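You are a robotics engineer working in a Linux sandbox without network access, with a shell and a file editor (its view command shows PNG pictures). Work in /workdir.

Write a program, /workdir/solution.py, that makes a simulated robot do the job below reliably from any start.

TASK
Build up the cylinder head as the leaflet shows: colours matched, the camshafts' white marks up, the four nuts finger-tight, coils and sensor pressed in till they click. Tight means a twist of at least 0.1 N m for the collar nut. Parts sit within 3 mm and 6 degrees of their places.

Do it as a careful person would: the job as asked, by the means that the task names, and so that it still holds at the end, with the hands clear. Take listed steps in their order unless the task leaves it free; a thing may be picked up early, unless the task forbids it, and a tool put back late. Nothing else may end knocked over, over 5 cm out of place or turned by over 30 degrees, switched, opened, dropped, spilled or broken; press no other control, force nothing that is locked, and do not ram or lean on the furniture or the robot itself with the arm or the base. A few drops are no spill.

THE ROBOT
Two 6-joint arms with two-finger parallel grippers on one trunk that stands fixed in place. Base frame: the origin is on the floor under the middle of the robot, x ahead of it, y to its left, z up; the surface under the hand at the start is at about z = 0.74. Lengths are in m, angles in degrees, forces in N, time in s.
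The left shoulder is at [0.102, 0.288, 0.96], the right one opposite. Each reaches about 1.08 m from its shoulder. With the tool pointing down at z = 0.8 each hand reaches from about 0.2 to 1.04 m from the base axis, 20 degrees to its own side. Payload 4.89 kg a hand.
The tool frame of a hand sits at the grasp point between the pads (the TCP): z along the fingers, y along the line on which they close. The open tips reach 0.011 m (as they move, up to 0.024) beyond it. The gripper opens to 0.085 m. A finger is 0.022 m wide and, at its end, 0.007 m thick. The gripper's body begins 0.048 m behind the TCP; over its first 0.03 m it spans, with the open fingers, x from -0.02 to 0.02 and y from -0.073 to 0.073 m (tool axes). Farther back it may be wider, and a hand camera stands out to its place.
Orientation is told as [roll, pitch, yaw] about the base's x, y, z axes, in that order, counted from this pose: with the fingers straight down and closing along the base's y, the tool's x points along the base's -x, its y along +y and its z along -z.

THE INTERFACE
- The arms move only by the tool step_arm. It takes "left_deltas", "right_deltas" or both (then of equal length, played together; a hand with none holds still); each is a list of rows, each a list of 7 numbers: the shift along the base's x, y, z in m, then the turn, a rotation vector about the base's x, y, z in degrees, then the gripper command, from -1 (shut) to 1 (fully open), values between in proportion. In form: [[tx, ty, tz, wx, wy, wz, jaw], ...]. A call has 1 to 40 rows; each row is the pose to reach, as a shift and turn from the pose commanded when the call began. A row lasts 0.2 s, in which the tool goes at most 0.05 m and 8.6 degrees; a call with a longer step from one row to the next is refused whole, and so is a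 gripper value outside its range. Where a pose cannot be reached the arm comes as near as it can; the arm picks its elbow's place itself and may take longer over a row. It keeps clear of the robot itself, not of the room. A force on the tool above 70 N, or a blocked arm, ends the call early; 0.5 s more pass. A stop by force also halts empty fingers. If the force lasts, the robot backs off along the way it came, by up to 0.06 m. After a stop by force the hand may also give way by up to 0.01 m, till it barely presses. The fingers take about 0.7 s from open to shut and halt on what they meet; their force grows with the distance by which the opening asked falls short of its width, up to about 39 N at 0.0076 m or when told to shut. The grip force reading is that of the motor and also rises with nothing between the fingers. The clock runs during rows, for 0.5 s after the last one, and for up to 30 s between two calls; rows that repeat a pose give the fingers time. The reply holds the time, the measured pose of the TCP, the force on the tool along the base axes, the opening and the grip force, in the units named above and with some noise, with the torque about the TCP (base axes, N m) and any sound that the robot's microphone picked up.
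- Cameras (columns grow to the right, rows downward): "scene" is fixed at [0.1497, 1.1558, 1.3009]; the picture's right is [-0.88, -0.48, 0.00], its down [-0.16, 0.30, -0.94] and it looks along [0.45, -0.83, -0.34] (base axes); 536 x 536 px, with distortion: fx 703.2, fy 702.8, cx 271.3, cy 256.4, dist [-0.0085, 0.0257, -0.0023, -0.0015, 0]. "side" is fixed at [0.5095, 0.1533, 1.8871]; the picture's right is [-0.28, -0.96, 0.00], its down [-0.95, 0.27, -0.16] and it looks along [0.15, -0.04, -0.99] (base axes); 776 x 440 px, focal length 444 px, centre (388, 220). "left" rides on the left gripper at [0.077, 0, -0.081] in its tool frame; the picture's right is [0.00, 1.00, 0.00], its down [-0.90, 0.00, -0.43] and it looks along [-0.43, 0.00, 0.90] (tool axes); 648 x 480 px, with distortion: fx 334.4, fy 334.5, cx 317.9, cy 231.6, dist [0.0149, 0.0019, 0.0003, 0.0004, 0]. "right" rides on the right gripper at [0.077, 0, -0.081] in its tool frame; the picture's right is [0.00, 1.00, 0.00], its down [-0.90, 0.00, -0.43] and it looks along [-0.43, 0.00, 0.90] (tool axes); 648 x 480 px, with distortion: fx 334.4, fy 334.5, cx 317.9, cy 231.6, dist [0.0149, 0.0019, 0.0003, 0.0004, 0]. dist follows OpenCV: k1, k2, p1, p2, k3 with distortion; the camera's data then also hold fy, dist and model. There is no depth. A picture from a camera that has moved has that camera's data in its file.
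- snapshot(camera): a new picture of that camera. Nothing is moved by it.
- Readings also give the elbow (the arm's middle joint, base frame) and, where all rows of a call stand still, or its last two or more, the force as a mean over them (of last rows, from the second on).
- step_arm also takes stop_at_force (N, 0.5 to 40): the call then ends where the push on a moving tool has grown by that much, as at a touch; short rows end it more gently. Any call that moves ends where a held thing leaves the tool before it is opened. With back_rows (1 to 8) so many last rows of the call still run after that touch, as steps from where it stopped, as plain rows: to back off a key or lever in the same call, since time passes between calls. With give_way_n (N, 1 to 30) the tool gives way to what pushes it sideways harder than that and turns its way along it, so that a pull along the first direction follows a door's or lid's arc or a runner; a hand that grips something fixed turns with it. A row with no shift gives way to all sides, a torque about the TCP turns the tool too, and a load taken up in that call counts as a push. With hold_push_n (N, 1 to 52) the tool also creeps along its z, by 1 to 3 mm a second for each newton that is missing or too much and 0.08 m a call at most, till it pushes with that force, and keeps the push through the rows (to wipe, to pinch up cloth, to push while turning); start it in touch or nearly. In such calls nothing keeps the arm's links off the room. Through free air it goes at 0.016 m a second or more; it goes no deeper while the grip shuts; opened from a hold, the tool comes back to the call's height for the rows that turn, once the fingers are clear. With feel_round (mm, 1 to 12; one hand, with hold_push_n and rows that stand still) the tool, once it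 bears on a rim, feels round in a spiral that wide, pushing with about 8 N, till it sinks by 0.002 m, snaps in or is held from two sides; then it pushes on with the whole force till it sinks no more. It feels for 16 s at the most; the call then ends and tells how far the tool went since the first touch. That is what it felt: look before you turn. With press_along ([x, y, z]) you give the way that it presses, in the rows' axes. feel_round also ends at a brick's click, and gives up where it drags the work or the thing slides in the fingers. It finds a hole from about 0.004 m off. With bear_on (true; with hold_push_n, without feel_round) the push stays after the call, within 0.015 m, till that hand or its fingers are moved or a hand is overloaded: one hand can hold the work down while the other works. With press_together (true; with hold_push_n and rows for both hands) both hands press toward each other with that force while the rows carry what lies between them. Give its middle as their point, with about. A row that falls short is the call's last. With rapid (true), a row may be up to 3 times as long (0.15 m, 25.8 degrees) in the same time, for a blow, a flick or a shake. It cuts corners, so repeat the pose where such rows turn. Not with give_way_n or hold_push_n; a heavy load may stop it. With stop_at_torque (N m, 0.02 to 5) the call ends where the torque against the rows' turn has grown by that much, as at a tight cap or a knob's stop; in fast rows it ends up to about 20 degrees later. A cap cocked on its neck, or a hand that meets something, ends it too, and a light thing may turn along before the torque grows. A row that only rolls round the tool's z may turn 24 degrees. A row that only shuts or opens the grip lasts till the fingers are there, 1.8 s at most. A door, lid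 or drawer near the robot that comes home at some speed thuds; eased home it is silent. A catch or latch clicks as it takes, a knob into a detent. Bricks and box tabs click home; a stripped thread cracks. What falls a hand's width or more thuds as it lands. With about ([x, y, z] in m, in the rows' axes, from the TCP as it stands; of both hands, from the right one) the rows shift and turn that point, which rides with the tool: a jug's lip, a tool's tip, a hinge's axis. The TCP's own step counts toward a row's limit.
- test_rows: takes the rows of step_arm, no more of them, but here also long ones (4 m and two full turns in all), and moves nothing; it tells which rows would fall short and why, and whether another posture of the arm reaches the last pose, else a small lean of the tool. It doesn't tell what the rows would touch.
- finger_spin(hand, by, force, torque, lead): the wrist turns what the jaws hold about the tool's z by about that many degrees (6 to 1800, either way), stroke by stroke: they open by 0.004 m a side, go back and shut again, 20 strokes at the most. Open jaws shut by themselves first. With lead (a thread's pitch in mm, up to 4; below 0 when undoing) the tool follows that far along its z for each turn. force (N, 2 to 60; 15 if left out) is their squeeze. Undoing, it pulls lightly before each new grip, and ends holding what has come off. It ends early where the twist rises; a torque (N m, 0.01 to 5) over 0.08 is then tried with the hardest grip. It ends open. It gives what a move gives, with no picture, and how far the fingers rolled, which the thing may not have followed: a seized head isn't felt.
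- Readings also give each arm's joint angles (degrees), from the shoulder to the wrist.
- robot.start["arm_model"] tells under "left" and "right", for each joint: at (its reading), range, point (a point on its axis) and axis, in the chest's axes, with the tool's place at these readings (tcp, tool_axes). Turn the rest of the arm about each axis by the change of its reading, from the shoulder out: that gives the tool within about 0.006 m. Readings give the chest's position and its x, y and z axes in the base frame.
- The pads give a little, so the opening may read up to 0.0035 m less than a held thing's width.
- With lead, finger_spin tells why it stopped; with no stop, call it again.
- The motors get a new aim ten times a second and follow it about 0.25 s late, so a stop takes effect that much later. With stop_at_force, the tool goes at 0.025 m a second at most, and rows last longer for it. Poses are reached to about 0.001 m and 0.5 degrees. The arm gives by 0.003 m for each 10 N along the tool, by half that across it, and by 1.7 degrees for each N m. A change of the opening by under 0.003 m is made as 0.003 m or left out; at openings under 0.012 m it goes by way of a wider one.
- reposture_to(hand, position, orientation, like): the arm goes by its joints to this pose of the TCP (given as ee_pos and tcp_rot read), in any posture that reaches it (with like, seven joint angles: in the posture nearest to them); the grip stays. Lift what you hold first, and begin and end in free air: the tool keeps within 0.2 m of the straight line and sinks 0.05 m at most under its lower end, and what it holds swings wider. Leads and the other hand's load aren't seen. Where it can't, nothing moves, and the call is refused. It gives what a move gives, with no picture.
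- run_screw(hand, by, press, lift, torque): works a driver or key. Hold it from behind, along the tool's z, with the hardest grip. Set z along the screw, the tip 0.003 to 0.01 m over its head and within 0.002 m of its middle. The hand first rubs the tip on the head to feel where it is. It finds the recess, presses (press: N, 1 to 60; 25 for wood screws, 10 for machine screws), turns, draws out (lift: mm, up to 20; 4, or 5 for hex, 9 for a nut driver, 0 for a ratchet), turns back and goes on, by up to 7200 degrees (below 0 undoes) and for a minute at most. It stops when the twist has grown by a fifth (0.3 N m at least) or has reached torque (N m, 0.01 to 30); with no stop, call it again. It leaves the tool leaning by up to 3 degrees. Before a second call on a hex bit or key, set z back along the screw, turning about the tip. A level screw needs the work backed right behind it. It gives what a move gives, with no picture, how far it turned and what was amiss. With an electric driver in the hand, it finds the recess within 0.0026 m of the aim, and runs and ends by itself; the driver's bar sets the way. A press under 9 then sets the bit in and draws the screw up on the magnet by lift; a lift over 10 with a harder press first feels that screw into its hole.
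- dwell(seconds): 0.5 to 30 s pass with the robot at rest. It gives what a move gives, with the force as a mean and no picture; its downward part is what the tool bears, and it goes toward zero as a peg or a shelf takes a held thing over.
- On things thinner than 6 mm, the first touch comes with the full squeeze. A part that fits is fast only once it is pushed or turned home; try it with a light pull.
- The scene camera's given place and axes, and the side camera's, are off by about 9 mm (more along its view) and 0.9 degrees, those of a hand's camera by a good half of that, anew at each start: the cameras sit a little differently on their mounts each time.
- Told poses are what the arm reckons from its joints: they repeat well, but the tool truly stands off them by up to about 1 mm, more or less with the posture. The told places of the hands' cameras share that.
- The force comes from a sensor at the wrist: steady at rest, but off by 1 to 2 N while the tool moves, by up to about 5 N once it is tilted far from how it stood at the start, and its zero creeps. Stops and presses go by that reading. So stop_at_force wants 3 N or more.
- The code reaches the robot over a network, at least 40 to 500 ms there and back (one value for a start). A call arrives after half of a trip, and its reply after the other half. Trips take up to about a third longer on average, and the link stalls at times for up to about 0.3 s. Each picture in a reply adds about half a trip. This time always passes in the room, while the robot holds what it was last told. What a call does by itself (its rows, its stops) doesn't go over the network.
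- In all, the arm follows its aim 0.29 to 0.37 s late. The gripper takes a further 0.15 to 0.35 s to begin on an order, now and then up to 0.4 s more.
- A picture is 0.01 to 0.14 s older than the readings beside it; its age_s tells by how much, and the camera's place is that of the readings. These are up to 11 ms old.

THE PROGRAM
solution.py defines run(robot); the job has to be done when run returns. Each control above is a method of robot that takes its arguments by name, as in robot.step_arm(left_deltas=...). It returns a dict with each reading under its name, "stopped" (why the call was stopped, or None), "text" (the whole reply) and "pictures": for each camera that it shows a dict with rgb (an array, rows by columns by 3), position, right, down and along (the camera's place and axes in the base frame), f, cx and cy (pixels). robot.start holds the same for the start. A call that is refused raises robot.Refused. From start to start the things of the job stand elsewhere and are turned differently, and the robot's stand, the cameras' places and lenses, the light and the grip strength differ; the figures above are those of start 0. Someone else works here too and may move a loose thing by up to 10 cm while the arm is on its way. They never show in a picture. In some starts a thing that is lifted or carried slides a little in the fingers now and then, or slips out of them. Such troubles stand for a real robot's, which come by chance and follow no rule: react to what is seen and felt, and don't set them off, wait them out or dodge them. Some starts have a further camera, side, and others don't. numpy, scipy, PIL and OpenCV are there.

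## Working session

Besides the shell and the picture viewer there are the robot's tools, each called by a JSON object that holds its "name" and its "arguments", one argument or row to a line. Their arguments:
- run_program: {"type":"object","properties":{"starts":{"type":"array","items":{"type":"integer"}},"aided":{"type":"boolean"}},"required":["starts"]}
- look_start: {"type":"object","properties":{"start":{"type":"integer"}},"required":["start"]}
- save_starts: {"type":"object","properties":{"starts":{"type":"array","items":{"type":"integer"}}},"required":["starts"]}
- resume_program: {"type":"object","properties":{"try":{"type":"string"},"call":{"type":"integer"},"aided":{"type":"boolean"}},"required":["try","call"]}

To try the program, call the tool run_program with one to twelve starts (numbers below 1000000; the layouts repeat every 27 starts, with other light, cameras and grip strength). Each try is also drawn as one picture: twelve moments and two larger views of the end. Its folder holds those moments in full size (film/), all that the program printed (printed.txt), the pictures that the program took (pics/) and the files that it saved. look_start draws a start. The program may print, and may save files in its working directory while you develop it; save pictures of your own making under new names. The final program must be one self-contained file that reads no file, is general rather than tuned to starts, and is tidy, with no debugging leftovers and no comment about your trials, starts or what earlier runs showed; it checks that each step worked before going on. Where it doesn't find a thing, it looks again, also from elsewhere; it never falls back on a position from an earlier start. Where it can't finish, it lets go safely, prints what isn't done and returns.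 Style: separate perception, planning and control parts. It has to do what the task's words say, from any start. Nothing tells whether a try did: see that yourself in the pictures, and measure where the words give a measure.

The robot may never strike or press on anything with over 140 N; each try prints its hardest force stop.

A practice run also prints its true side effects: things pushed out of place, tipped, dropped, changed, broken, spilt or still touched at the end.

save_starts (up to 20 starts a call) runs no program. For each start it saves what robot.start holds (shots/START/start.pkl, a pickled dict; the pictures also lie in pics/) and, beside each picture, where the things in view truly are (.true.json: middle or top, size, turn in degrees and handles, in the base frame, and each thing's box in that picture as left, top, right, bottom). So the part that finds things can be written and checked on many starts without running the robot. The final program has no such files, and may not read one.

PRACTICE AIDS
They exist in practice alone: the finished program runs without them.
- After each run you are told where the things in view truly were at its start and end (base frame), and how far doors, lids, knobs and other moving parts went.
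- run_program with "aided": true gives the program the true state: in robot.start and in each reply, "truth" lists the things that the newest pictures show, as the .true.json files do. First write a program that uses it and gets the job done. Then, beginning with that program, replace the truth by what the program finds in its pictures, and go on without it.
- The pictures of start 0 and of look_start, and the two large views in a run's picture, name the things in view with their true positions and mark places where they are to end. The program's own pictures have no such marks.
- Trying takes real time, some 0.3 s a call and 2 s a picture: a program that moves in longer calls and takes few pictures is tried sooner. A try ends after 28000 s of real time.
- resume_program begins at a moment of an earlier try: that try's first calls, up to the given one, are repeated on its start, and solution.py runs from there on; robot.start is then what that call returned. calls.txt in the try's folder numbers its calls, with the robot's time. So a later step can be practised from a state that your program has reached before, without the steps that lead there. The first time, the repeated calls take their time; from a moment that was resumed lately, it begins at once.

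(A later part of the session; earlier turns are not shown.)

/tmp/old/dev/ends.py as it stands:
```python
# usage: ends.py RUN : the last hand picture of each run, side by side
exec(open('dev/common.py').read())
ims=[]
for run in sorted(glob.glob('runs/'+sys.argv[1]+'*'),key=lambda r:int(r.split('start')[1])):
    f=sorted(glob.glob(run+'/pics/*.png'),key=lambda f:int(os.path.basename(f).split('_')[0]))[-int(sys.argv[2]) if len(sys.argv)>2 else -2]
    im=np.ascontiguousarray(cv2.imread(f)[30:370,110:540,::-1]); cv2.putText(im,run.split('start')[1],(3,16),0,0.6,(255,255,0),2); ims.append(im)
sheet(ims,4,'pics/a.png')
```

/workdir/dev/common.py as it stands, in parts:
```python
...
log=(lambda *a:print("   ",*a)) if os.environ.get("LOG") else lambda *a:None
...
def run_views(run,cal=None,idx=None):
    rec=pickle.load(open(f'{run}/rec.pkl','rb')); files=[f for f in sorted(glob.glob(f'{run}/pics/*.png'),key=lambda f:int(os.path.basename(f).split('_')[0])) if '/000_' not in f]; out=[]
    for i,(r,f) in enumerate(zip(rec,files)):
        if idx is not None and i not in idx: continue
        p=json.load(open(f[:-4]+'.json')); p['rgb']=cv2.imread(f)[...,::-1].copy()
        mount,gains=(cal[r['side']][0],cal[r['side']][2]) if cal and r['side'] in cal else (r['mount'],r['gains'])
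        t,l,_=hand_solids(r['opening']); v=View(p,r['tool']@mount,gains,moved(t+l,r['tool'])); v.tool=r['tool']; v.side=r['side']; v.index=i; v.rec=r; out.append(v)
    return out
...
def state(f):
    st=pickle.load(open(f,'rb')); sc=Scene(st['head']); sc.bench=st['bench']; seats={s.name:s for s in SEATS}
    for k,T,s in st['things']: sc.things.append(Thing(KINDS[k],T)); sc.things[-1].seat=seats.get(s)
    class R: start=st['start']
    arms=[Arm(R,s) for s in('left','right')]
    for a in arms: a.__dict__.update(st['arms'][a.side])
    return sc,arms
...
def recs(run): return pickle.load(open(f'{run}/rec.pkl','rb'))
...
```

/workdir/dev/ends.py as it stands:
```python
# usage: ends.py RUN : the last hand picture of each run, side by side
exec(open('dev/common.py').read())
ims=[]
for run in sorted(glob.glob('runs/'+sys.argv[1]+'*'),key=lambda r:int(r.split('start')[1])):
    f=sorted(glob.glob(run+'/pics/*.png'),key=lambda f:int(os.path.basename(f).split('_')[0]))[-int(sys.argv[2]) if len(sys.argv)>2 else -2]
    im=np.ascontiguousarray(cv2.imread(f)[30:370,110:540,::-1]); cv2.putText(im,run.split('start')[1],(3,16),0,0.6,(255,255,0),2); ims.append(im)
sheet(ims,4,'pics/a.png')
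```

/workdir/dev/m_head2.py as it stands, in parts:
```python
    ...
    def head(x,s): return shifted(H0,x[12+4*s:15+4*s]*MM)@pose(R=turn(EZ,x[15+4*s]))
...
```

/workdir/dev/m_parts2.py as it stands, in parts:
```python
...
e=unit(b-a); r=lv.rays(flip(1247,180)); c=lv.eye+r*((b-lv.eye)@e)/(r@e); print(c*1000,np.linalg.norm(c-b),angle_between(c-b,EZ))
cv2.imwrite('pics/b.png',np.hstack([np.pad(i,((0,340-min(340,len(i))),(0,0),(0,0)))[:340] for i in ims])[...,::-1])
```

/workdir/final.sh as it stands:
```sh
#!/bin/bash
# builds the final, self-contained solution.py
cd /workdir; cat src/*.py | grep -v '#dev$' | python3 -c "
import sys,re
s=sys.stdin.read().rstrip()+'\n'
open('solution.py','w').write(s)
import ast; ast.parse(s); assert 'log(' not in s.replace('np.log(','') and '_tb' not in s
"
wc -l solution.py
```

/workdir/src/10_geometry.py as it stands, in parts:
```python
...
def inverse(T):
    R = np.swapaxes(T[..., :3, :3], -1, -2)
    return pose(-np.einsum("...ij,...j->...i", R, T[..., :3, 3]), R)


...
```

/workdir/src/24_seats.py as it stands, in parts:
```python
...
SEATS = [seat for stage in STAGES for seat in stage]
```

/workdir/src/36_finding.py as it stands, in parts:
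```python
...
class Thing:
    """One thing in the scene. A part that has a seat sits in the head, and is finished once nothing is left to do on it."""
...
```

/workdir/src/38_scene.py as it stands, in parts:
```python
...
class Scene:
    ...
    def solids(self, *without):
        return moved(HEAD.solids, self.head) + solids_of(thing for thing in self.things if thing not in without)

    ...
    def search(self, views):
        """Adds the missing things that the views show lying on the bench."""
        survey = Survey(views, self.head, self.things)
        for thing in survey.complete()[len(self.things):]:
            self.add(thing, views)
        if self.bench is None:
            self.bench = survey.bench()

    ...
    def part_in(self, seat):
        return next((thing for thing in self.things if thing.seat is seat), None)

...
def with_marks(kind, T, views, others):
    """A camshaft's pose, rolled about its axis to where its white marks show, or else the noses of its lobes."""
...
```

```bash
cd /workdir; cat > dev/roll3.py <<'E'
exec(open('dev/common.py').read())
import re
D=[]
for run in sys.argv[1:]:
    L=open(run+'/log.txt').read().split('\n')
    if any('TRUE UP' in l for l in L): continue
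    sc,arms=state(run+'/state_coil2.pkl'); R=recs(run); looks=[]; at=[]
    for l in L:
        m=re.search(r'\. look \w+ (\d+)',l)
        if m: looks.append(int(m.group(1)))
        if '] roll ' in l: at.append(looks[-1])
    row=[]
    for k,colour in enumerate(('blue','red')):
        seat=[s for s in SEATS if s.name==colour+' camshaft'][0]; o=[]
        for idx,seats in (([at[k]],SEATS[:9+k]),(range(len(R)-2,len(R)),SEATS)):
            V=run_views(run,None,idx); sc.things=[]
            for s in seats: t=Thing(s.kind,sc.head@s.pose); t.seat=s; sc.things.append(t)
            t=sc.part_in(seat)
            for vs in (V,list(map(sc.aligned,V))):
                T=inverse(t.pose)@with_marks(t.kind,t.pose,vs,sc.solids(t)); o.append(np.degrees(np.arctan2(T[1,0],T[0,0])))
        row.append(o)
    D+=row; print(run[5:],*np.round(row,1))
D=np.array(D); print('rms',np.sqrt(np.mean(D**2,0)),'first-final plain',np.std(D[:,0]-D[:,3]),'aligned',np.std(D[:,1]-D[:,3]))
E
time python3 dev/roll3.py runs/029_* runs/028_* runs/027_* | tail -34
```

```text
029_start244 [-0.4 -0.7 -0.9 -1. ] [ 0.7 -0.5  0.2 -0.3]
029_start246 [ 0.3  0.2 -0.6 -0.2] [0.7 1.2 0.7 0.6]
029_start248 [-1.3 -1.  -2.  -0.6] [2.9 0.4 0.7 1.2]
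029_start249 [-0.8 -1.  -2.  -0.5] [-0.4  1.3  0.7  1.3]
029_start250 [ 0.9 -0.2 -0.3  0.4] [-0.3 -0.9  1.1  1. ]
029_start251 [-0.2  0.2 -0.3  0.6] [-0.   0.4  0.3  0.6]
029_start252 [-0.2 -0.4 -0.4  0.1] [-0.6 -0.2 -1.1 -0.2]
029_start254 [-0.9 -1.1 -1.7 -1.1] [ 1.3  0.2 -1.   0.1]
029_start255 [-0.6 -1.2 -0.6 -0.5] [ 0.7  0.2  0.1 -0.2]
028_start234 [ 1.2  0.7 -1.3  0.5] [-2.5 -0.4 -1.6  0.2]
028_start235 [-0.7 -0.9 -1.  -0.9] [ 0.6  0.3  0.2 -0.4]
028_start236 [ 0.4  0.9 -1.3  0.8] [-1.   0.5 -1.7 -0.6]
028_start237 [2.7 1.4 2.3 1.5] [-0.3  0.3 -0.3 -0.2]
028_start238 [ 0.5 -1.1 -0.5 -0.6] [-0.9  0.2 -0.1 -0.3]
028_start239 [ 0.9 -0.3  1.3  0.7] [1.3 0.7 1.  0.3]
028_start240 [-0.6 -0.5  0.2 -0.7] [0.6 0.  1.9 0.9]
028_start241 [ 0.9  0.3 -0.1  0.2] [0.9 0.6 0.2 0.2]
028_start243 [-0.6 -0.9  0.2 -0.3] [-2.  -0.   0.5 -0.4]
028_start244 [ 0.9 -0.5  0.1 -0.4] [1.5 0.7 1.1 0.5]
028_start245 [ 0.5 -1.   0.  -0.3] [-0.7  0.2  0.7  0.1]
027_start220 [-2.1 -0.3 -1.  -0.3] [1.9 1.1 0.  1.1]
027_start223 [-0.2 -0.8 -2.3 -0.7] [ 0.5  0.1 -1.2  0.1]
027_start224 [1.1 0.9 0.9 0.9] [-1.5  0.2 -0.6 -0.6]
027_start225 [-2.3 -0.7 -1.1 -0.5] [ 0.6 -0.  -0.7 -0.4]
027_start226 [ 0.8 -0.1 -0.2 -0.1] [-2.2 -0.2  1.   0.7]
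027_start228 [-1.2 -1.7 -1.9 -1.3] [0.7 0.3 0.2 0.2]
027_start229 [-0.2 -0.1 -0.2  0. ] [-0.9  0.1  0.1 -0.2]
027_start230 [ 0.7  0.6 -0.7 -0.3] [-0.4  0.6  0.1  0.1]
027_start231 [-1.6 -1.1 -0.6 -0.7] [0.3 0.9 1.3 1. ]
027_start232 [-0.  -0.7 -1.1 -0.8] [-2.3 -1.  -0.7 -0.9]
027_start233 [-2.  -1.3 -0.4 -0.1] [ 0.1  0.2 -0.2 -0.4]
rms [1.18 0.72 1.   0.64] first-final plain 1.0048680825453633 aligned 0.5350255660220984
real	0m11.205s
user	0m10.955s
sys	0m0.140s
```

```bash
cd /workdir; cp solution.py /tmp/solution_030.py; cp -r src /tmp/src_bak_031; ./final.sh; diff /tmp/solution_030.py solution.py; awk 'length>140' solution.py | wc -l; python3 -c "import importlib.util as u; s=u.spec_from_file_location('s','solution.py'); m=u.module_from_spec(s); s.loader.exec_module(m); print('ok')"
```

```text
3009 solution.py
9a10
> from copy import copy
1415c1416
<             thing.pose = with_marks(kind, thing.pose, views, others)
---
>             thing.pose = with_marks(kind, thing.pose, list(map(self.aligned, views)), others)
1428a1430,1435
>     def aligned(self, view):
>         """The same view, with its camera put where the head shows it to be."""
>         view = copy(view)
>         view.frame = self.head @ inverse(self.head_in(view, solids_of(self.things))) @ view.frame
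>         return view
> 
2708c2715
<             self.lose(thing)
---
>             self.lose(thing, "slipped out of the fingers")
2787c2794
< ROLL_LIMIT = 3.0
---
> ROLL_AIM, ROLL_LIMIT = 3.0, 4.5
2872c2879
<             thing.finished = angle_between(thing.pose[:3, 0], EZ) < ROLL_LIMIT
---
>             thing.finished = angle_between(thing.pose[:3, 0], EZ) < (ROLL_LIMIT if thing.finished else ROLL_AIM)
2958a2966
>                 print(f"Setback at the {seat.name}: {trouble}.")
0
ok
```

{"name": "run_program", "arguments": {
  "starts": [266,269,270,271,272,273,274,275,276,277,278,279]
}}

```text
start 266: the program ran to its end; ended at 2056 s after 620 calls; force stops 0; side effects: none; picture: runs/031_start266/film.png
truly, at the start (base frame, m): red-dot tappet middle [0.666, 0.254, 0.752], turned -42.0 degrees; red-dot tappet middle [0.732, 0.269, 0.752], turned -85.0 degrees; red-dot tappet middle [0.927, 0.094, 0.752], turned 24.0 degrees; red-dot tappet middle [0.665, 0.162, 0.752], turned 2.0 degrees; red-band camshaft middle [0.855, 0.301, 0.771], turned -96.0 degrees; blue-dot tappet middle [0.629, 0.395, 0.752], turned -7.0 degrees; blue-dot tappet middle [0.629, -0.015, 0.752], turned -124.0 degrees; blue-dot tappet middle [0.754, 0.408, 0.752], turned 40.0 degrees; blue-dot tappet middle [0.835, -0.158, 0.752], turned -75.0 degrees; blue-band camshaft middle [0.927, 0.293, 0.771], turned -96.0 degrees; bearing bridge middle [0.729, -0.407, 0.75], turned -56.0 degrees; bearing bridge middle [0.947, -0.099, 0.75], turned 147.0 degrees; collar nut middle [0.737, -0.185, 0.747], turned 14.0 degrees; collar nut middle [0.87, -0.234, 0.747], turned 118.0 degrees; collar nut middle [0.702, 0.076, 0.747], turned 32.0 degrees; collar nut middle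 [0.706, -0.294, 0.747], turned -166.0 degrees
truly, at the end (base frame, m): red-dot tappet middle [0.779, -0.003, 0.803], turned -97.0 degrees; red-dot tappet middle [0.779, 0.053, 0.803], turned -141.0 degrees; red-dot tappet middle [0.779, 0.087, 0.803], turned 108.0 degrees; red-dot tappet middle [0.779, -0.037, 0.803], turned -76.0 degrees; red-band camshaft middle [0.779, 0.016, 0.829], turned -90.0 degrees; blue-dot tappet middle [0.851, -0.003, 0.803], turned -73.0 degrees; blue-dot tappet middle [0.851, -0.037, 0.803], turned -45.0 degrees; blue-dot tappet middle [0.851, 0.053, 0.803], turned -45.0 degrees; blue-dot tappet middle [0.851, 0.087, 0.803], turned 42.0 degrees; blue-band camshaft middle [0.851, 0.017, 0.829], turned -90.0 degrees; bearing bridge middle [0.815, -0.066, 0.839], turned -90.0 degrees; bearing bridge middle [0.816, 0.115, 0.839], turned 90.0 degrees; collar nut middle [0.755, -0.065, 0.856], turned 164.0 degrees; collar nut middle [0.755, 0.115, 0.856], turned -49.0 degrees; collar nut middle [0.875, 0.115, 0.856], turned 5.0 degrees; collar nut middle [0.875, -0.065, 0.856], turned -146.0 degrees
Setback at the nut 2: a nut slipped out of the fingers.
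Setback at the nut 4: a nut was not where it had been.
Setback at the nut 4: a nut was not where it had been.
The cylinder head is built up.

start 269: the program ran to its end; ended at 1773 s after 492 calls; force stops 0; side effects: none; picture: runs/031_start269/film.png
truly, at the start (base frame, m): red-dot tappet middle [0.503, 0.147, 0.752], turned -74.0 degrees; red-dot tappet middle [0.646, 0.148, 0.752], turned -150.0 degrees; red-dot tappet middle [0.489, 0.203, 0.752], turned 82.0 degrees; red-dot tappet middle [0.488, 0.004, 0.752], turned -44.0 degrees; red-band camshaft middle [0.746, 0.24, 0.771], turned -94.0 degrees; blue-dot tappet middle [0.573, 0.265, 0.752], turned 75.0 degrees; blue-dot tappet middle [0.804, 0.056, 0.752], turned -129.0 degrees; blue-dot tappet middle [0.515, 0.335, 0.752], turned -72.0 degrees; blue-dot tappet middle [0.613, 0.348, 0.752], turned 50.0 degrees; blue-band camshaft middle [0.818, 0.235, 0.771], turned -94.0 degrees; bearing bridge middle [0.803, -0.132, 0.75], turned 177.0 degrees; bearing bridge middle [0.554, -0.008, 0.75], turned -16.0 degrees; collar nut middle [0.849, 0.001, 0.747], turned -18.0 degrees; collar nut middle [0.789, -0.444, 0.747], turned 178.0 degrees; collar nut middle [0.854, -0.421, 0.747], turned 33.0 degrees; collar nut middle [0.501, -0.273, 0.747], turned -36.0 degrees
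truly, at the end (base frame, m): red-dot tappet middle [0.629, 0.003, 0.803], turned -119.0 degrees; red-dot tappet middle [0.629, 0.037, 0.803], turned 133.0 degrees; red-dot tappet middle [0.629, -0.053, 0.803], turned 31.0 degrees; red-dot tappet middle [0.629, -0.087, 0.803], turned -102.0 degrees; red-band camshaft middle [0.629, -0.034, 0.829], turned -90.0 degrees; blue-dot tappet middle [0.701, -0.087, 0.803], turned -9.0 degrees; blue-dot tappet middle [0.701, 0.037, 0.803], turned 165.0 degrees; blue-dot tappet middle [0.701, -0.053, 0.803], turned -136.0 degrees; blue-dot tappet middle [0.701, 0.003, 0.803], turned -24.0 degrees; blue-band camshaft middle [0.701, -0.034, 0.829], turned -90.0 degrees; bearing bridge middle [0.665, 0.065, 0.839], turned 90.0 degrees; bearing bridge middle [0.665, -0.115, 0.839], turned 90.0 degrees; collar nut middle [0.725, 0.065, 0.856], turned -33.0 degrees; collar nut middle [0.725, -0.115, 0.856], turned -174.0 degrees; collar nut middle [0.605, -0.115, 0.856], turned -4.0 degrees; collar nut middle [0.605, 0.065, 0.856], turned -4.0 degrees
The cylinder head is built up.

start 270: the program ran to its end; ended at 1679 s after 486 calls; force stops 0; side effects: none; picture: runs/031_start270/film.png
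truly, at the start (base frame, m): red-dot tappet middle [0.651, 0.185, 0.752], turned 75.0 degrees; red-dot tappet middle [0.661, 0.016, 0.752], turned 11.0 degrees; red-dot tappet middle [0.622, 0.405, 0.752], turned 56.0 degrees; red-dot tappet middle [0.704, 0.218, 0.752], turned -57.0 degrees; red-band camshaft middle [0.783, 0.305, 0.771], turned -89.0 degrees; blue-dot tappet middle [0.681, 0.331, 0.752], turned 171.0 degrees; blue-dot tappet middle [0.593, 0.116, 0.752], turned -51.0 degrees; blue-dot tappet middle [0.635, -0.077, 0.752], turned -2.0 degrees; blue-dot tappet middle [0.626, 0.353, 0.752], turned -116.0 degrees; blue-band camshaft middle [0.855, 0.306, 0.771], turned -89.0 degrees; bearing bridge middle [0.79, -0.2, 0.75], turned -98.0 degrees; bearing bridge middle [1.009, -0.29, 0.75], turned 139.0 degrees; collar nut middle [0.636, -0.193, 0.747], turned -139.0 degrees; collar nut middle [0.925, 0.041, 0.747], turned -25.0 degrees; collar nut middle [0.932, -0.07, 0.747], turned -103.0 degrees; collar nut middle [0.87, -0.365, 0.747], turned -38.0 degrees
truly, at the end (base frame, m): red-dot tappet middle [0.729, -0.037, 0.803], turned -7.0 degrees; red-dot tappet middle [0.729, 0.087, 0.803], turned -77.0 degrees; red-dot tappet middle [0.729, -0.003, 0.803], turned -9.0 degrees; red-dot tappet middle [0.729, 0.053, 0.803], turned -118.0 degrees; red-band camshaft middle [0.729, 0.017, 0.829], turned -90.0 degrees; blue-dot tappet middle [0.801, 0.053, 0.803], turned 102.0 degrees; blue-dot tappet middle [0.801, -0.037, 0.803], turned -119.0 degrees; blue-dot tappet middle [0.801, 0.087, 0.803], turned -62.0 degrees; blue-dot tappet middle [0.801, -0.003, 0.803], turned 173.0 degrees; blue-band camshaft middle [0.801, 0.016, 0.829], turned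 -90.0 degrees; bearing bridge middle [0.765, 0.115, 0.839], turned -90.0 degrees; bearing bridge middle [0.766, -0.065, 0.839], turned 90.0 degrees; collar nut middle [0.825, -0.065, 0.856], turned -145.0 degrees; collar nut middle [0.825, 0.115, 0.856], turned 156.0 degrees; collar nut middle [0.705, 0.115, 0.856], turned -135.0 degrees; collar nut middle [0.705, -0.065, 0.856], turned -78.0 degrees
Setback at the nut 2: a nut was not where it had been.
Setback at the nut 3: a nut was not where it had been.
The cylinder head is built up.

start 271: the program ran to its end; ended at 2207 s after 640 calls; force stops 0; side effects: none; picture: runs/031_start271/film.png
truly, at the start (base frame, m): red-dot tappet middle [0.542, 0.276, 0.752], turned -25.0 degrees; red-dot tappet middle [0.61, 0.11, 0.752], turned -70.0 degrees; red-dot tappet middle [0.584, 0.052, 0.752], turned -17.0 degrees; red-dot tappet middle [0.536, -0.08, 0.752], turned -82.0 degrees; red-band camshaft middle [0.857, 0.05, 0.759], turned -83.0 degrees; blue-dot tappet middle [0.649, 0.198, 0.752], turned 85.0 degrees; blue-dot tappet middle [0.547, 0.175, 0.752], turned 150.0 degrees; blue-dot tappet middle [0.585, -0.014, 0.752], turned -172.0 degrees; blue-dot tappet middle [0.521, 0.022, 0.752], turned -6.0 degrees; blue-band camshaft middle [0.789, 0.338, 0.764], turned 3.0 degrees; bearing bridge middle [0.795, -0.195, 0.75], turned 125.0 degrees; bearing bridge middle [0.59, -0.277, 0.75], turned -5.0 degrees; collar nut middle [0.665, -0.137, 0.747], turned 38.0 degrees; collar nut middle [0.642, -0.372, 0.747], turned 47.0 degrees; collar nut middle [0.881, -0.095, 0.747], turned 162.0 degrees; collar nut middle [0.686, -0.178, 0.747], turned -119.0 degrees
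truly, at the end (base frame, m): red-dot tappet middle [0.679, -0.003, 0.803], turned -78.0 degrees; red-dot tappet middle [0.679, 0.053, 0.803], turned -100.0 degrees; red-dot tappet middle [0.679, 0.087, 0.803], turned 38.0 degrees; red-dot tappet middle [0.679, -0.037, 0.803], turned -143.0 degrees; red-band camshaft middle [0.679, 0.016, 0.829], turned -90.0 degrees; blue-dot tappet middle [0.751, -0.037, 0.803], turned 134.0 degrees; blue-dot tappet middle [0.751, -0.003, 0.803], turned 169.0 degrees; blue-dot tappet middle [0.751, 0.087, 0.803], turned -105.0 degrees; blue-dot tappet middle [0.751, 0.053, 0.803], turned 26.0 degrees; blue-band camshaft middle [0.751, 0.017, 0.829], turned -90.0 degrees; bearing bridge middle [0.715, 0.115, 0.839], turned 90.0 degrees; bearing bridge middle [0.715, -0.065, 0.839], turned -90.0 degrees; collar nut middle [0.775, 0.115, 0.856], turned 126.0 degrees; collar nut middle [0.655, -0.065, 0.856], turned 102.0 degrees; collar nut middle [0.655, 0.115, 0.856], turned 163.0 degrees; collar nut middle [0.775, -0.065, 0.856], turned -153.0 degrees
Setback at the red tappet 2: a red tappet slipped out of the fingers.
Setback at the red tappet 3: a red tappet was not where it had been.
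Setback at the red tappet 3: a red tappet was not where it had been.
Setback at the coil 2: a coil slipped out of the fingers.
The cylinder head is built up.

start 272: the program ran to its end; ended at 1695 s after 529 calls; force stops 0; side effects: none; picture: runs/031_start272/film.png
truly, at the start (base frame, m): red-dot tappet middle [0.591, 0.15, 0.752], turned -64.0 degrees; red-dot tappet middle [0.605, 0.372, 0.752], turned 95.0 degrees; red-dot tappet middle [0.581, 0.063, 0.752], turned -126.0 degrees; red-dot tappet middle [0.598, 0.286, 0.752], turned 43.0 degrees; red-band camshaft middle [0.809, 0.263, 0.771], turned -89.0 degrees; blue-dot tappet middle [0.688, 0.268, 0.752], turned -22.0 degrees; blue-dot tappet middle [1.057, 0.239, 0.752], turned 59.0 degrees; blue-dot tappet middle [0.651, 0.041, 0.752], turned 5.0 degrees; blue-dot tappet middle [0.701, 0.129, 0.752], turned 38.0 degrees; blue-band camshaft middle [0.881, 0.263, 0.771], turned -89.0 degrees; bearing bridge middle [0.929, -0.185, 0.75], turned 165.0 degrees; bearing bridge middle [0.613, -0.091, 0.75], turned 128.0 degrees; collar nut middle [0.775, -0.24, 0.747], turned -31.0 degrees; collar nut middle [0.842, -0.237, 0.747], turned -179.0 degrees; collar nut middle [0.742, -0.429, 0.747], turned -39.0 degrees; collar nut middle [0.686, -0.479, 0.747], turned 129.0 degrees
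truly, at the end (base frame, m): red-dot tappet middle [0.729, -0.087, 0.803], turned -9.0 degrees; red-dot tappet middle [0.729, -0.053, 0.803], turned 22.0 degrees; red-dot tappet middle [0.729, 0.037, 0.803], turned -62.0 degrees; red-dot tappet middle [0.729, 0.003, 0.803], turned 54.0 degrees; red-band camshaft middle [0.729, -0.033, 0.829], turned -90.0 degrees; blue-dot tappet middle [0.801, 0.003, 0.803], turned -78.0 degrees; blue-dot tappet middle [0.801, -0.053, 0.803], turned 73.0 degrees; blue-dot tappet middle [0.801, 0.037, 0.803], turned 102.0 degrees; blue-dot tappet middle [0.801, -0.087, 0.803], turned 61.0 degrees; blue-band camshaft middle [0.801, -0.033, 0.829], turned -90.0 degrees; bearing bridge middle [0.766, -0.115, 0.839], turned 90.0 degrees; bearing bridge middle [0.765, 0.065, 0.839], turned 90.0 degrees; collar nut middle [0.825, 0.065, 0.856], turned -11.0 degrees; collar nut middle [0.705, 0.065, 0.856], turned 131.0 degrees; collar nut middle [0.825, -0.115, 0.856], turned -27.0 degrees; collar nut middle [0.705, -0.115, 0.856], turned 146.0 degrees
Setback at the bridge 2: a bridge was not where it had been.
Setback at the nut 2: a nut slipped out of the fingers.
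The cylinder head is built up.

start 273: the program ran to its end; ended at 1673 s after 500 calls; force stops 0; side effects: none; picture: runs/031_start273/film.png
truly, at the start (base frame, m): red-dot tappet middle [0.639, 0.031, 0.752], turned -12.0 degrees; red-dot tappet middle [0.639, -0.167, 0.752], turned 157.0 degrees; red-dot tappet middle [0.65, 0.213, 0.752], turned 119.0 degrees; red-dot tappet middle [0.643, 0.09, 0.752], turned 91.0 degrees; red-band camshaft middle [0.79, 0.134, 0.771], turned -102.0 degrees; blue-dot tappet middle [0.683, 0.16, 0.752], turned -89.0 degrees; blue-dot tappet middle [0.962, 0.182, 0.752], turned -160.0 degrees; blue-dot tappet middle [0.594, 0.082, 0.752], turned -22.0 degrees; blue-dot tappet middle [0.58, -0.081, 0.752], turned 50.0 degrees; blue-band camshaft middle [0.86, 0.119, 0.771], turned -102.0 degrees; bearing bridge middle [0.938, -0.138, 0.75], turned 176.0 degrees; bearing bridge middle [0.849, -0.289, 0.75], turned 90.0 degrees; collar nut middle [0.65, -0.115, 0.747], turned 100.0 degrees; collar nut middle [0.65, -0.498, 0.747], turned -64.0 degrees; collar nut middle [0.589, -0.483, 0.747], turned -38.0 degrees; collar nut middle [0.671, -0.3, 0.747], turned 122.0 degrees
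truly, at the end (base frame, m): red-dot tappet middle [0.729, -0.187, 0.803], turned 49.0 degrees; red-dot tappet middle [0.729, -0.063, 0.803], turned -131.0 degrees; red-dot tappet middle [0.729, -0.153, 0.803], turned 141.0 degrees; red-dot tappet middle [0.729, -0.097, 0.803], turned 121.0 degrees; red-band camshaft middle [0.729, -0.133, 0.829], turned -90.0 degrees; blue-dot tappet middle [0.801, -0.097, 0.803], turned -68.0 degrees; blue-dot tappet middle [0.801, -0.153, 0.803], turned 144.0 degrees; blue-dot tappet middle [0.801, -0.187, 0.803], turned 45.0 degrees; blue-dot tappet middle [0.801, -0.063, 0.803], turned 125.0 degrees; blue-band camshaft middle [0.801, -0.133, 0.829], turned -90.0 degrees; bearing bridge middle [0.765, -0.035, 0.839], turned 90.0 degrees; bearing bridge middle [0.766, -0.215, 0.839], turned 90.0 degrees; collar nut middle [0.825, -0.035, 0.856], turned 79.0 degrees; collar nut middle [0.825, -0.215, 0.856], turned -27.0 degrees; collar nut middle [0.705, -0.215, 0.856], turned -64.0 degrees; collar nut middle [0.705, -0.035, 0.856], turned 114.0 degrees
The cylinder head is built up.

start 274: the program ran to its end; ended at 1807 s after 552 calls; force stops 0; side effects: none; picture: runs/031_start274/film.png
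truly, at the start (base frame, m): red-dot tappet middle [0.76, 0.087, 0.752], turned -107.0 degrees; red-dot tappet middle [0.662, 0.041, 0.752], turned -46.0 degrees; red-dot tappet middle [0.796, -0.237, 0.752], turned 75.0 degrees; red-dot tappet middle [0.922, -0.017, 0.752], turned 170.0 degrees; red-band camshaft middle [0.851, 0.18, 0.771], turned -96.0 degrees; blue-dot tappet middle [0.75, 0.183, 0.752], turned -132.0 degrees; blue-dot tappet middle [1.032, 0.171, 0.752], turned 66.0 degrees; blue-dot tappet middle [0.658, 0.22, 0.752], turned 25.0 degrees; blue-dot tappet middle [0.651, 0.147, 0.752], turned -104.0 degrees; blue-band camshaft middle [0.923, 0.172, 0.771], turned -96.0 degrees; bearing bridge middle [0.902, -0.235, 0.75], turned 172.0 degrees; bearing bridge middle [1.018, -0.219, 0.75], turned 151.0 degrees; collar nut middle [0.634, -0.174, 0.747], turned -14.0 degrees; collar nut middle [0.627, -0.063, 0.747], turned -93.0 degrees; collar nut middle [0.777, -0.46, 0.747], turned 29.0 degrees; collar nut middle [0.719, -0.492, 0.747], turned -115.0 degrees
truly, at the end (base frame, m): red-dot tappet middle [0.779, -0.137, 0.803], turned -71.0 degrees; red-dot tappet middle [0.779, -0.047, 0.803], turned -90.0 degrees; red-dot tappet middle [0.779, -0.013, 0.803], turned 30.0 degrees; red-dot tappet middle [0.779, -0.103, 0.803], turned -145.0 degrees; red-band camshaft middle [0.779, -0.083, 0.829], turned -90.0 degrees; blue-dot tappet middle [0.851, -0.013, 0.803], turned 144.0 degrees; blue-dot tappet middle [0.851, -0.103, 0.803], turned 103.0 degrees; blue-dot tappet middle [0.851, -0.047, 0.803], turned 42.0 degrees; blue-dot tappet middle [0.851, -0.137, 0.803], turned -55.0 degrees; blue-band camshaft middle [0.851, -0.083, 0.829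], turned -90.0 degrees; bearing bridge middle [0.815, 0.014, 0.839], turned 90.0 degrees; bearing bridge middle [0.815, -0.165, 0.839], turned 90.0 degrees; collar nut middle [0.755, 0.015, 0.856], turned -3.0 degrees; collar nut middle [0.875, 0.015, 0.856], turned -84.0 degrees; collar nut middle [0.875, -0.165, 0.856], turned 92.0 degrees; collar nut middle [0.755, -0.165, 0.856], turned -93.0 degrees
Setback at the blue tappet 4: a blue tappet slipped out of the fingers.
Setback at the red tappet 1: a red tappet slipped out of the fingers.
The cylinder head is built up.

start 275: the program ran to its end; ended at 1658 s after 484 calls; force stops 0; side effects: none; picture: runs/031_start275/film.png
truly, at the start (base frame, m): red-dot tappet middle [0.531, 0.283, 0.752], turned -36.0 degrees; red-dot tappet middle [0.545, 0.072, 0.752], turned 105.0 degrees; red-dot tappet middle [0.535, 0.134, 0.752], turned 128.0 degrees; red-dot tappet middle [0.894, 0.047, 0.752], turned 60.0 degrees; red-band camshaft middle [0.747, 0.232, 0.771], turned -95.0 degrees; blue-dot tappet middle [0.964, 0.143, 0.752], turned 55.0 degrees; blue-dot tappet middle [0.515, 0.01, 0.752], turned -111.0 degrees; blue-dot tappet middle [0.588, 0.27, 0.752], turned 179.0 degrees; blue-dot tappet middle [0.618, 0.139, 0.752], turned 61.0 degrees; blue-band camshaft middle [0.818, 0.225, 0.771], turned -95.0 degrees; bearing bridge middle [0.665, -0.43, 0.75], turned 88.0 degrees; bearing bridge middle [0.575, -0.085, 0.75], turned 136.0 degrees; collar nut middle [0.567, -0.173, 0.747], turned -107.0 degrees; collar nut middle [0.615, -0.309, 0.747], turned 158.0 degrees; collar nut middle [0.768, -0.215, 0.747], turned 72.0 degrees; collar nut middle [0.97, -0.368, 0.747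], turned 33.0 degrees
truly, at the end (base frame, m): red-dot tappet middle [0.679, -0.053, 0.803], turned -20.0 degrees; red-dot tappet middle [0.679, -0.087, 0.803], turned 166.0 degrees; red-dot tappet middle [0.679, 0.003, 0.803], turned 157.0 degrees; red-dot tappet middle [0.679, 0.037, 0.803], turned -18.0 degrees; red-band camshaft middle [0.679, -0.033, 0.829], turned -90.0 degrees; blue-dot tappet middle [0.751, 0.003, 0.803], turned 10.0 degrees; blue-dot tappet middle [0.751, -0.087, 0.803], turned -47.0 degrees; blue-dot tappet middle [0.751, -0.053, 0.803], turned -165.0 degrees; blue-dot tappet middle [0.751, 0.037, 0.803], turned 102.0 degrees; blue-band camshaft middle [0.751, -0.033, 0.829], turned -90.0 degrees; bearing bridge middle [0.715, -0.115, 0.839], turned 90.0 degrees; bearing bridge middle [0.716, 0.065, 0.839], turned 90.0 degrees; collar nut middle [0.655, 0.065, 0.856], turned -110.0 degrees; collar nut middle [0.775, -0.115, 0.856], turned 155.0 degrees; collar nut middle [0.775, 0.065, 0.856], turned 173.0 degrees; collar nut middle [0.655, -0.115, 0.856], turned 27.0 degrees
The cylinder head is built up.

start 276: the program ran to its end; ended at 1506 s after 446 calls; force stops 0; side effects: none; picture: runs/031_start276/film.png
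truly, at the start (base frame, m): red-dot tappet middle [0.584, 0.158, 0.752], turned 138.0 degrees; red-dot tappet middle [0.575, 0.084, 0.752], turned -138.0 degrees; red-dot tappet middle [0.503, 0.187, 0.752], turned -126.0 degrees; red-dot tappet middle [0.868, -0.01, 0.752], turned 93.0 degrees; red-band camshaft middle [0.821, 0.237, 0.771], turned -91.0 degrees; blue-dot tappet middle [0.682, 0.159, 0.752], turned 23.0 degrees; blue-dot tappet middle [0.579, -0.011, 0.752], turned -150.0 degrees; blue-dot tappet middle [0.657, 0.29, 0.752], turned 37.0 degrees; blue-dot tappet middle [0.577, 0.271, 0.752], turned 21.0 degrees; blue-band camshaft middle [0.892, 0.236, 0.771], turned -91.0 degrees; bearing bridge middle [0.635, -0.2, 0.75], turned -103.0 degrees; bearing bridge middle [0.883, -0.152, 0.75], turned -23.0 degrees; collar nut middle [0.581, -0.442, 0.747], turned -88.0 degrees; collar nut middle [0.723, -0.256, 0.747], turned 172.0 degrees; collar nut middle [0.573, -0.13, 0.747], turned -88.0 degrees; collar nut middle [0.608, -0.09, 0.747], turned -35.0 degrees
truly, at the end (base frame, m): red-dot tappet middle [0.679, 0.003, 0.803], turned 156.0 degrees; red-dot tappet middle [0.679, -0.087, 0.803], turned -80.0 degrees; red-dot tappet middle [0.679, -0.053, 0.803], turned -112.0 degrees; red-dot tappet middle [0.679, 0.037, 0.803], turned 165.0 degrees; red-band camshaft middle [0.679, -0.033, 0.829], turned -90.0 degrees; blue-dot tappet middle [0.751, -0.087, 0.803], turned 79.0 degrees; blue-dot tappet middle [0.751, 0.037, 0.803], turned -93.0 degrees; blue-dot tappet middle [0.751, 0.003, 0.803], turned -26.0 degrees; blue-dot tappet middle [0.751, -0.053, 0.803], turned 44.0 degrees; blue-band camshaft middle [0.751, -0.033, 0.829],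 turned -90.0 degrees; bearing bridge middle [0.715, 0.065, 0.839], turned -90.0 degrees; bearing bridge middle [0.715, -0.115, 0.839], turned -90.0 degrees; collar nut middle [0.655, -0.115, 0.856], turned -117.0 degrees; collar nut middle [0.775, -0.115, 0.856], turned 172.0 degrees; collar nut middle [0.655, 0.065, 0.856], turned -90.0 degrees; collar nut middle [0.775, 0.065, 0.856], turned -11.0 degrees
The cylinder head is built up.

start 277: the program ran to its end; ended at 1771 s after 495 calls; force stops 0; side effects: none; picture: runs/031_start277/film.png
truly, at the start (base frame, m): red-dot tappet middle [0.59, 0.007, 0.752], turned -151.0 degrees; red-dot tappet middle [0.592, 0.105, 0.752], turned 127.0 degrees; red-dot tappet middle [0.975, 0.016, 0.752], turned 129.0 degrees; red-dot tappet middle [0.613, 0.29, 0.752], turned -55.0 degrees; red-band camshaft middle [0.78, 0.179, 0.771], turned -77.0 degrees; blue-dot tappet middle [0.666, 0.077, 0.752], turned 112.0 degrees; blue-dot tappet middle [0.62, 0.232, 0.752], turned 126.0 degrees; blue-dot tappet middle [0.921, -0.02, 0.752], turned 28.0 degrees; blue-dot tappet middle [0.647, 0.157, 0.752], turned -79.0 degrees; blue-band camshaft middle [0.851, 0.195, 0.771], turned -77.0 degrees; bearing bridge middle [0.641, -0.401, 0.75], turned 158.0 degrees; bearing bridge middle [0.922, -0.142, 0.75], turned -81.0 degrees; collar nut middle [0.602, -0.058, 0.747], turned -38.0 degrees; collar nut middle [0.826, -0.494, 0.747], turned 123.0 degrees; collar nut middle [1.036, -0.433, 0.747], turned -73.0 degrees; collar nut middle [0.804, -0.278, 0.747], turned -29.0 degrees
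truly, at the end (base frame, m): red-dot tappet middle [0.729, -0.013, 0.803], turned -85.0 degrees; red-dot tappet middle [0.729, -0.137, 0.803], turned -175.0 degrees; red-dot tappet middle [0.729, -0.103, 0.803], turned 173.0 degrees; red-dot tappet middle [0.729, -0.047, 0.803], turned -40.0 degrees; red-band camshaft middle [0.729, -0.083, 0.829], turned -90.0 degrees; blue-dot tappet middle [0.801, -0.137, 0.803], turned -152.0 degrees; blue-dot tappet middle [0.801, -0.103, 0.803], turned 143.0 degrees; blue-dot tappet middle [0.801, -0.013, 0.803], turned 102.0 degrees; blue-dot tappet middle [0.801, -0.047, 0.803], turned -56.0 degrees; blue-band camshaft middle [0.801, -0.084, 0.829], turned -90.0 degrees; bearing bridge middle [0.766, -0.165, 0.839], turned 90.0 degrees; bearing bridge middle [0.765, 0.015, 0.839], turned -90.0 degrees; collar nut middle [0.825, 0.015, 0.856], turned -55.0 degrees; collar nut middle [0.825, -0.165, 0.856], turned -5.0 degrees; collar nut middle [0.705, -0.165, 0.856], turned -77.0 degrees; collar nut middle [0.705, 0.015, 0.856], turned -18.0 degrees
The cylinder head is built up.

start 278: the program ran to its end; ended at 1705 s after 487 calls; force stops 0; side effects: none; picture: runs/031_start278/film.png
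truly, at the start (base frame, m): red-dot tappet middle [0.67, 0.284, 0.752], turned 86.0 degrees; red-dot tappet middle [0.573, -0.092, 0.752], turned 176.0 degrees; red-dot tappet middle [0.594, 0.036, 0.752], turned -135.0 degrees; red-dot tappet middle [0.594, 0.253, 0.752], turned 70.0 degrees; red-band camshaft middle [0.779, 0.242, 0.771], turned -91.0 degrees; blue-dot tappet middle [0.659, 0.111, 0.752], turned -69.0 degrees; blue-dot tappet middle [0.949, 0.107, 0.752], turned 131.0 degrees; blue-dot tappet middle [0.701, 0.216, 0.752], turned -130.0 degrees; blue-dot tappet middle [0.626, -0.043, 0.752], turned -51.0 degrees; blue-band camshaft middle [0.942, 0.272, 0.759], turned 88.0 degrees; bearing bridge middle [0.648, -0.152, 0.75], turned -19.0 degrees; bearing bridge middle [0.945, -0.117, 0.75], turned 117.0 degrees; collar nut middle [0.923, 0.029, 0.747], turned 179.0 degrees; collar nut middle [0.761, -0.28, 0.747], turned -163.0 degrees; collar nut middle [0.613, -0.278, 0.747], turned -126.0 degrees; collar nut middle [0.584, -0.212, 0.747], turned -33.0 degrees
truly, at the end (base frame, m): red-dot tappet middle [0.729, 0.003, 0.803], turned 35.0 degrees; red-dot tappet middle [0.729, -0.087, 0.803], turned 129.0 degrees; red-dot tappet middle [0.729, 0.037, 0.803], turned 156.0 degrees; red-dot tappet middle [0.729, -0.053, 0.803], turned 11.0 degrees; red-band camshaft middle [0.729, -0.033, 0.829], turned -90.0 degrees; blue-dot tappet middle [0.801, -0.087, 0.803], turned -139.0 degrees; blue-dot tappet middle [0.801, 0.003, 0.803], turned 93.0 degrees; blue-dot tappet middle [0.801, -0.053, 0.803], turned 173.0 degrees; blue-dot tappet middle [0.801, 0.037, 0.803], turned -114.0 degrees; blue-band camshaft middle [0.801, -0.033, 0.829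], turned -90.0 degrees; bearing bridge middle [0.765, 0.065, 0.839], turned 90.0 degrees; bearing bridge middle [0.765, -0.115, 0.839], turned 90.0 degrees; collar nut middle [0.825, 0.065, 0.856], turned 122.0 degrees; collar nut middle [0.705, 0.065, 0.856], turned -139.0 degrees; collar nut middle [0.705, -0.115, 0.856], turned -139.0 degrees; collar nut middle [0.825, -0.115, 0.856], turned -27.0 degrees
Setback at the red tappet 2: a red tappet was not where it had been.
The cylinder head is built up.

start 279: the program ran to its end; ended at 1764 s after 537 calls; force stops 0; side effects: none; picture: runs/031_start279/film.png
truly, at the start (base frame, m): red-dot tappet middle [0.587, 0.41, 0.752], turned 161.0 degrees; red-dot tappet middle [0.604, 0.05, 0.752], turned 9.0 degrees; red-dot tappet middle [0.664, 0.314, 0.752], turned -147.0 degrees; red-dot tappet middle [0.529, 0.155, 0.752], turned 53.0 degrees; red-band camshaft middle [0.913, 0.269, 0.759], turned -92.0 degrees; blue-dot tappet middle [0.526, 0.026, 0.752], turned 130.0 degrees; blue-dot tappet middle [0.586, 0.177, 0.752], turned -160.0 degrees; blue-dot tappet middle [0.671, 0.366, 0.752], turned 134.0 degrees; blue-dot tappet middle [0.899, -0.069, 0.752], turned -156.0 degrees; blue-band camshaft middle [0.825, 0.273, 0.771], turned -92.0 degrees; bearing bridge middle [0.873, -0.185, 0.75], turned 90.0 degrees; bearing bridge middle [0.846, 0.038, 0.75], turned -170.0 degrees; collar nut middle [0.714, -0.221, 0.747], turned 125.0 degrees; collar nut middle [0.719, -0.366, 0.747], turned 98.0 degrees; collar nut middle [0.655, -0.411, 0.747], turned 60.0 degrees; collar nut middle [0.768, -0.164, 0.747], turned 113.0 degrees
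truly, at the end (base frame, m): red-dot tappet middle [0.679, -0.003, 0.803], turned 84.0 degrees; red-dot tappet middle [0.679, 0.087, 0.803], turned -77.0 degrees; red-dot tappet middle [0.679, 0.053, 0.803], turned -160.0 degrees; red-dot tappet middle [0.679, -0.037, 0.803], turned -18.0 degrees; red-band camshaft middle [0.679, 0.017, 0.829], turned -90.0 degrees; blue-dot tappet middle [0.751, 0.087, 0.803], turned 65.0 degrees; blue-dot tappet middle [0.751, -0.037, 0.803], turned 121.0 degrees; blue-dot tappet middle [0.751, -0.003, 0.803], turned 51.0 degrees; blue-dot tappet middle [0.751, 0.053, 0.803], turned -113.0 degrees; blue-band camshaft middle [0.751, 0.017, 0.829], turned -90.0 degrees; bearing bridge middle [0.715, -0.065, 0.839], turned 90.0 degrees; bearing bridge middle [0.715, 0.115, 0.839], turned -90.0 degrees; collar nut middle [0.655, 0.115, 0.856], turned 133.0 degrees; collar nut middle [0.775, -0.065, 0.856], turned 96.0 degrees; collar nut middle [0.655, -0.065, 0.856], turned 74.0 degrees; collar nut middle [0.775, 0.115, 0.856], turned 126.0 degrees
Setback at the red tappet 3: a red tappet slipped out of the fingers.
Setback at the coil 1: a coil slipped out of the fingers.
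The cylinder head is built up.
```

```bash
cd /workdir; cmp solution.py runs/031_start279/solution.py && echo "solution.py is the one that ran"; cat runs/031_*/printed.txt | sed 's/Setback at the [^:]*: //' | sort | uniq -c; python3 dev/ends.py 031; ls -d runs/031_* | N=6 xargs -P 2 -n 6 python3 dev/roll.py 2>&1 | sort
python3 - <<'E'
import glob
from PIL import Image, ImageDraw
runs=sorted(glob.glob('runs/031_*'))
print(sorted(glob.glob(runs[0]+'/film/*'))[:30])
E
```

```text
solution.py is the one that ran
     12 The cylinder head is built up.
      1 a blue tappet slipped out of the fingers.
      1 a bridge was not where it had been.
      2 a coil slipped out of the fingers.
      2 a nut slipped out of the fingers.
      4 a nut was not where it had been.
      3 a red tappet slipped out of the fingers.
      3 a red tappet was not where it had been.
runs/031_start266 {'blue': (3.7, 1), 'red': (2.0, 2)}
runs/031_start269 {'blue': (0.2, 4), 'red': (-0.2, 4)}
runs/031_start270 {'blue': (1.9, 2), 'red': (1.8, 2)}
runs/031_start271 {'blue': (0.4, 3), 'red': (0.0, 3)}
runs/031_start272 {'blue': (-2.7, 1), 'red': (-0.8, 1)}
runs/031_start273 {'blue': (-0.9, 5), 'red': (-1.0, 5)}
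runs/031_start274 {'blue': (1.3, 3), 'red': (-0.1, 4)}
runs/031_start275 {'blue': (-0.8, 2), 'red': (1.1, 2)}
runs/031_start276 {'blue': (-3.5, 5), 'red': (-1.2, 5)}
runs/031_start277 {'blue': (-1.3, 2), 'red': (3.9, 2)}
runs/031_start278 {'blue': (-1.2, 4), 'red': (0.2, 4)}
runs/031_start279 {'blue': (0.4, 5), 'red': (0.0, 5)}
['runs/031_start266/film/00_0s.png', 'runs/031_start266/film/01_41s.png', 'runs/031_start266/film/02_97s.png', 'runs/031_start266/film/03_166s.png', 'runs/031_start266/film/04_283s.png', 'runs/031_start266/film/05_395s.png', 'runs/031_start266/film/06_606s.png', 'runs/031_start266/film/07_893s.png', 'runs/031_start266/film/08_1179s.png', 'runs/031_start266/film/09_1429s.png', 'runs/031_start266/film/10_1795s.png', 'runs/031_start266/film/11_2056s.png']
```

View /workdir/pics/a.png

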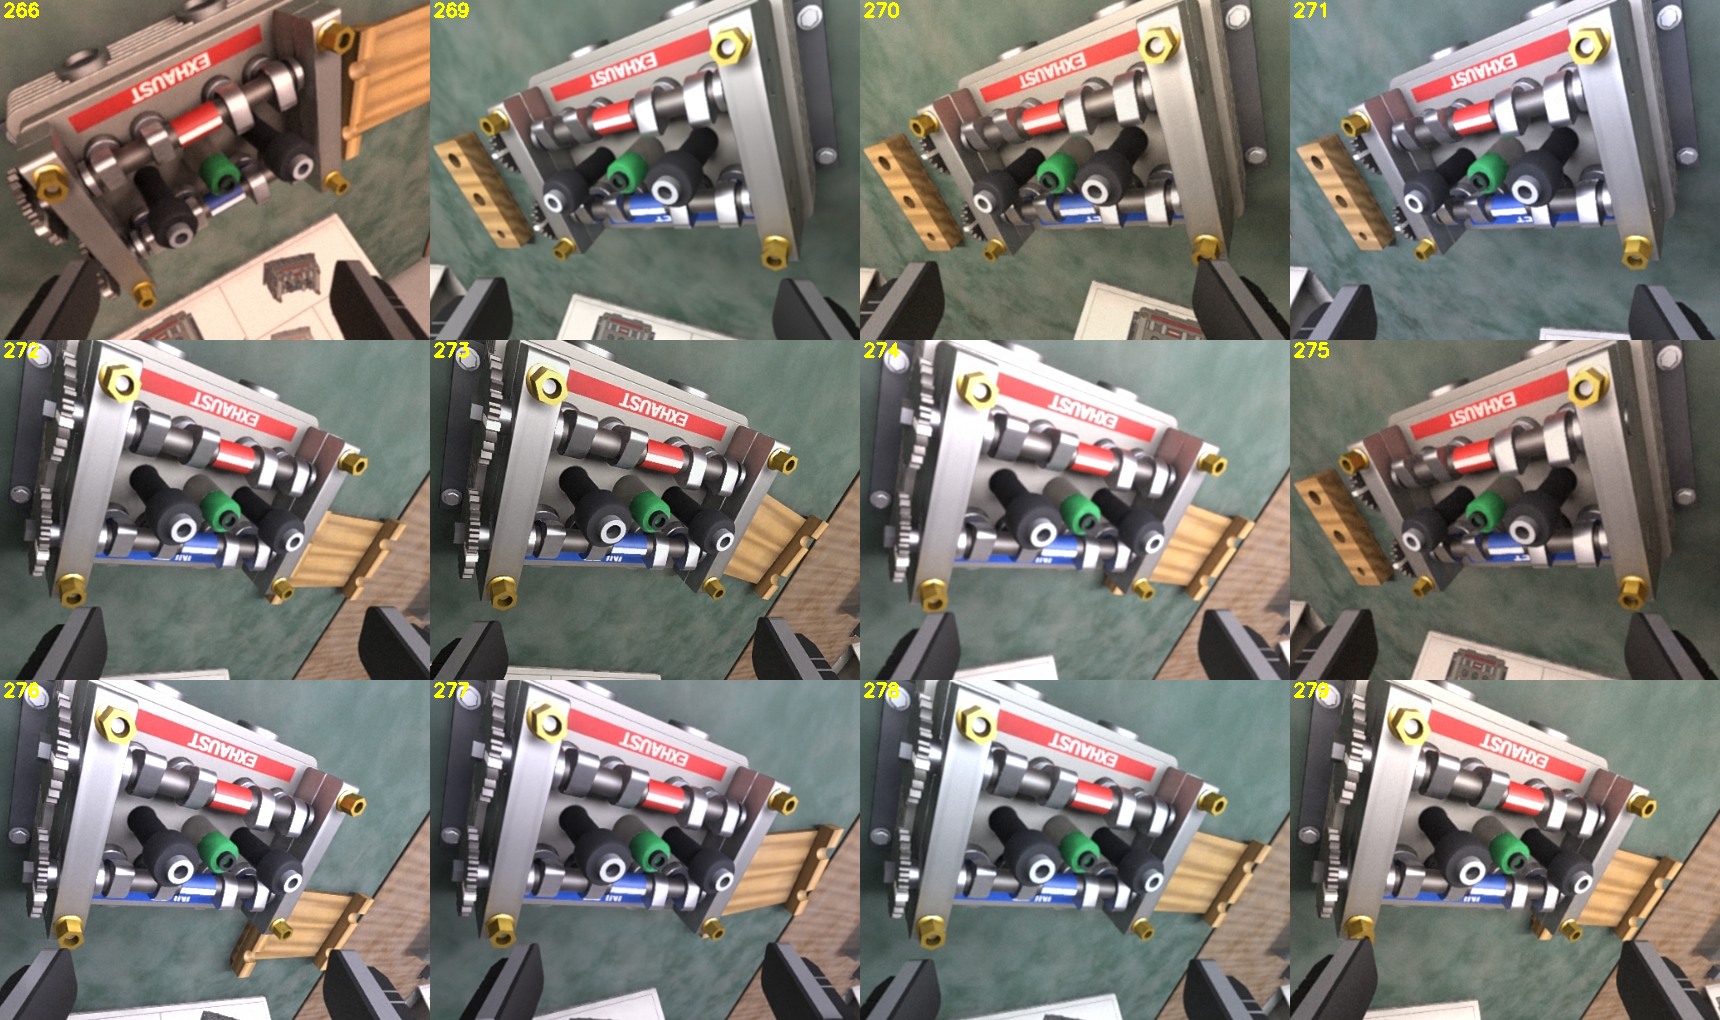

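```bash
cd /workdir; python3 - <<'E'
import glob,cv2,numpy as np
tiles=[]
for r in sorted(glob.glob('runs/031_*')):
    fs=sorted(glob.glob(r+'/film/*.png')); a,b=cv2.imread(fs[2]),cv2.imread(fs[-1])
    a0=cv2.imread(fs[0])
    t=[cv2.resize(x,(320,int(320*x.shape[0]/x.shape[1]))) for x in (a0,b)]
    t=[cv2.copyMakeBorder(x[:320],0,max(0,320-x.shape[0]),0,0,cv2.BORDER_CONSTANT) for x in t]
    t=np.hstack(t); cv2.putText(t,r[-3:],(3,18),0,0.7,(0,255,255),2); tiles.append(t)
cv2.imwrite('pics/b.png',np.vstack([np.hstack(tiles[i:i+3]) for i in range(0,12,3)]))
E
```

```text
(no output)
```

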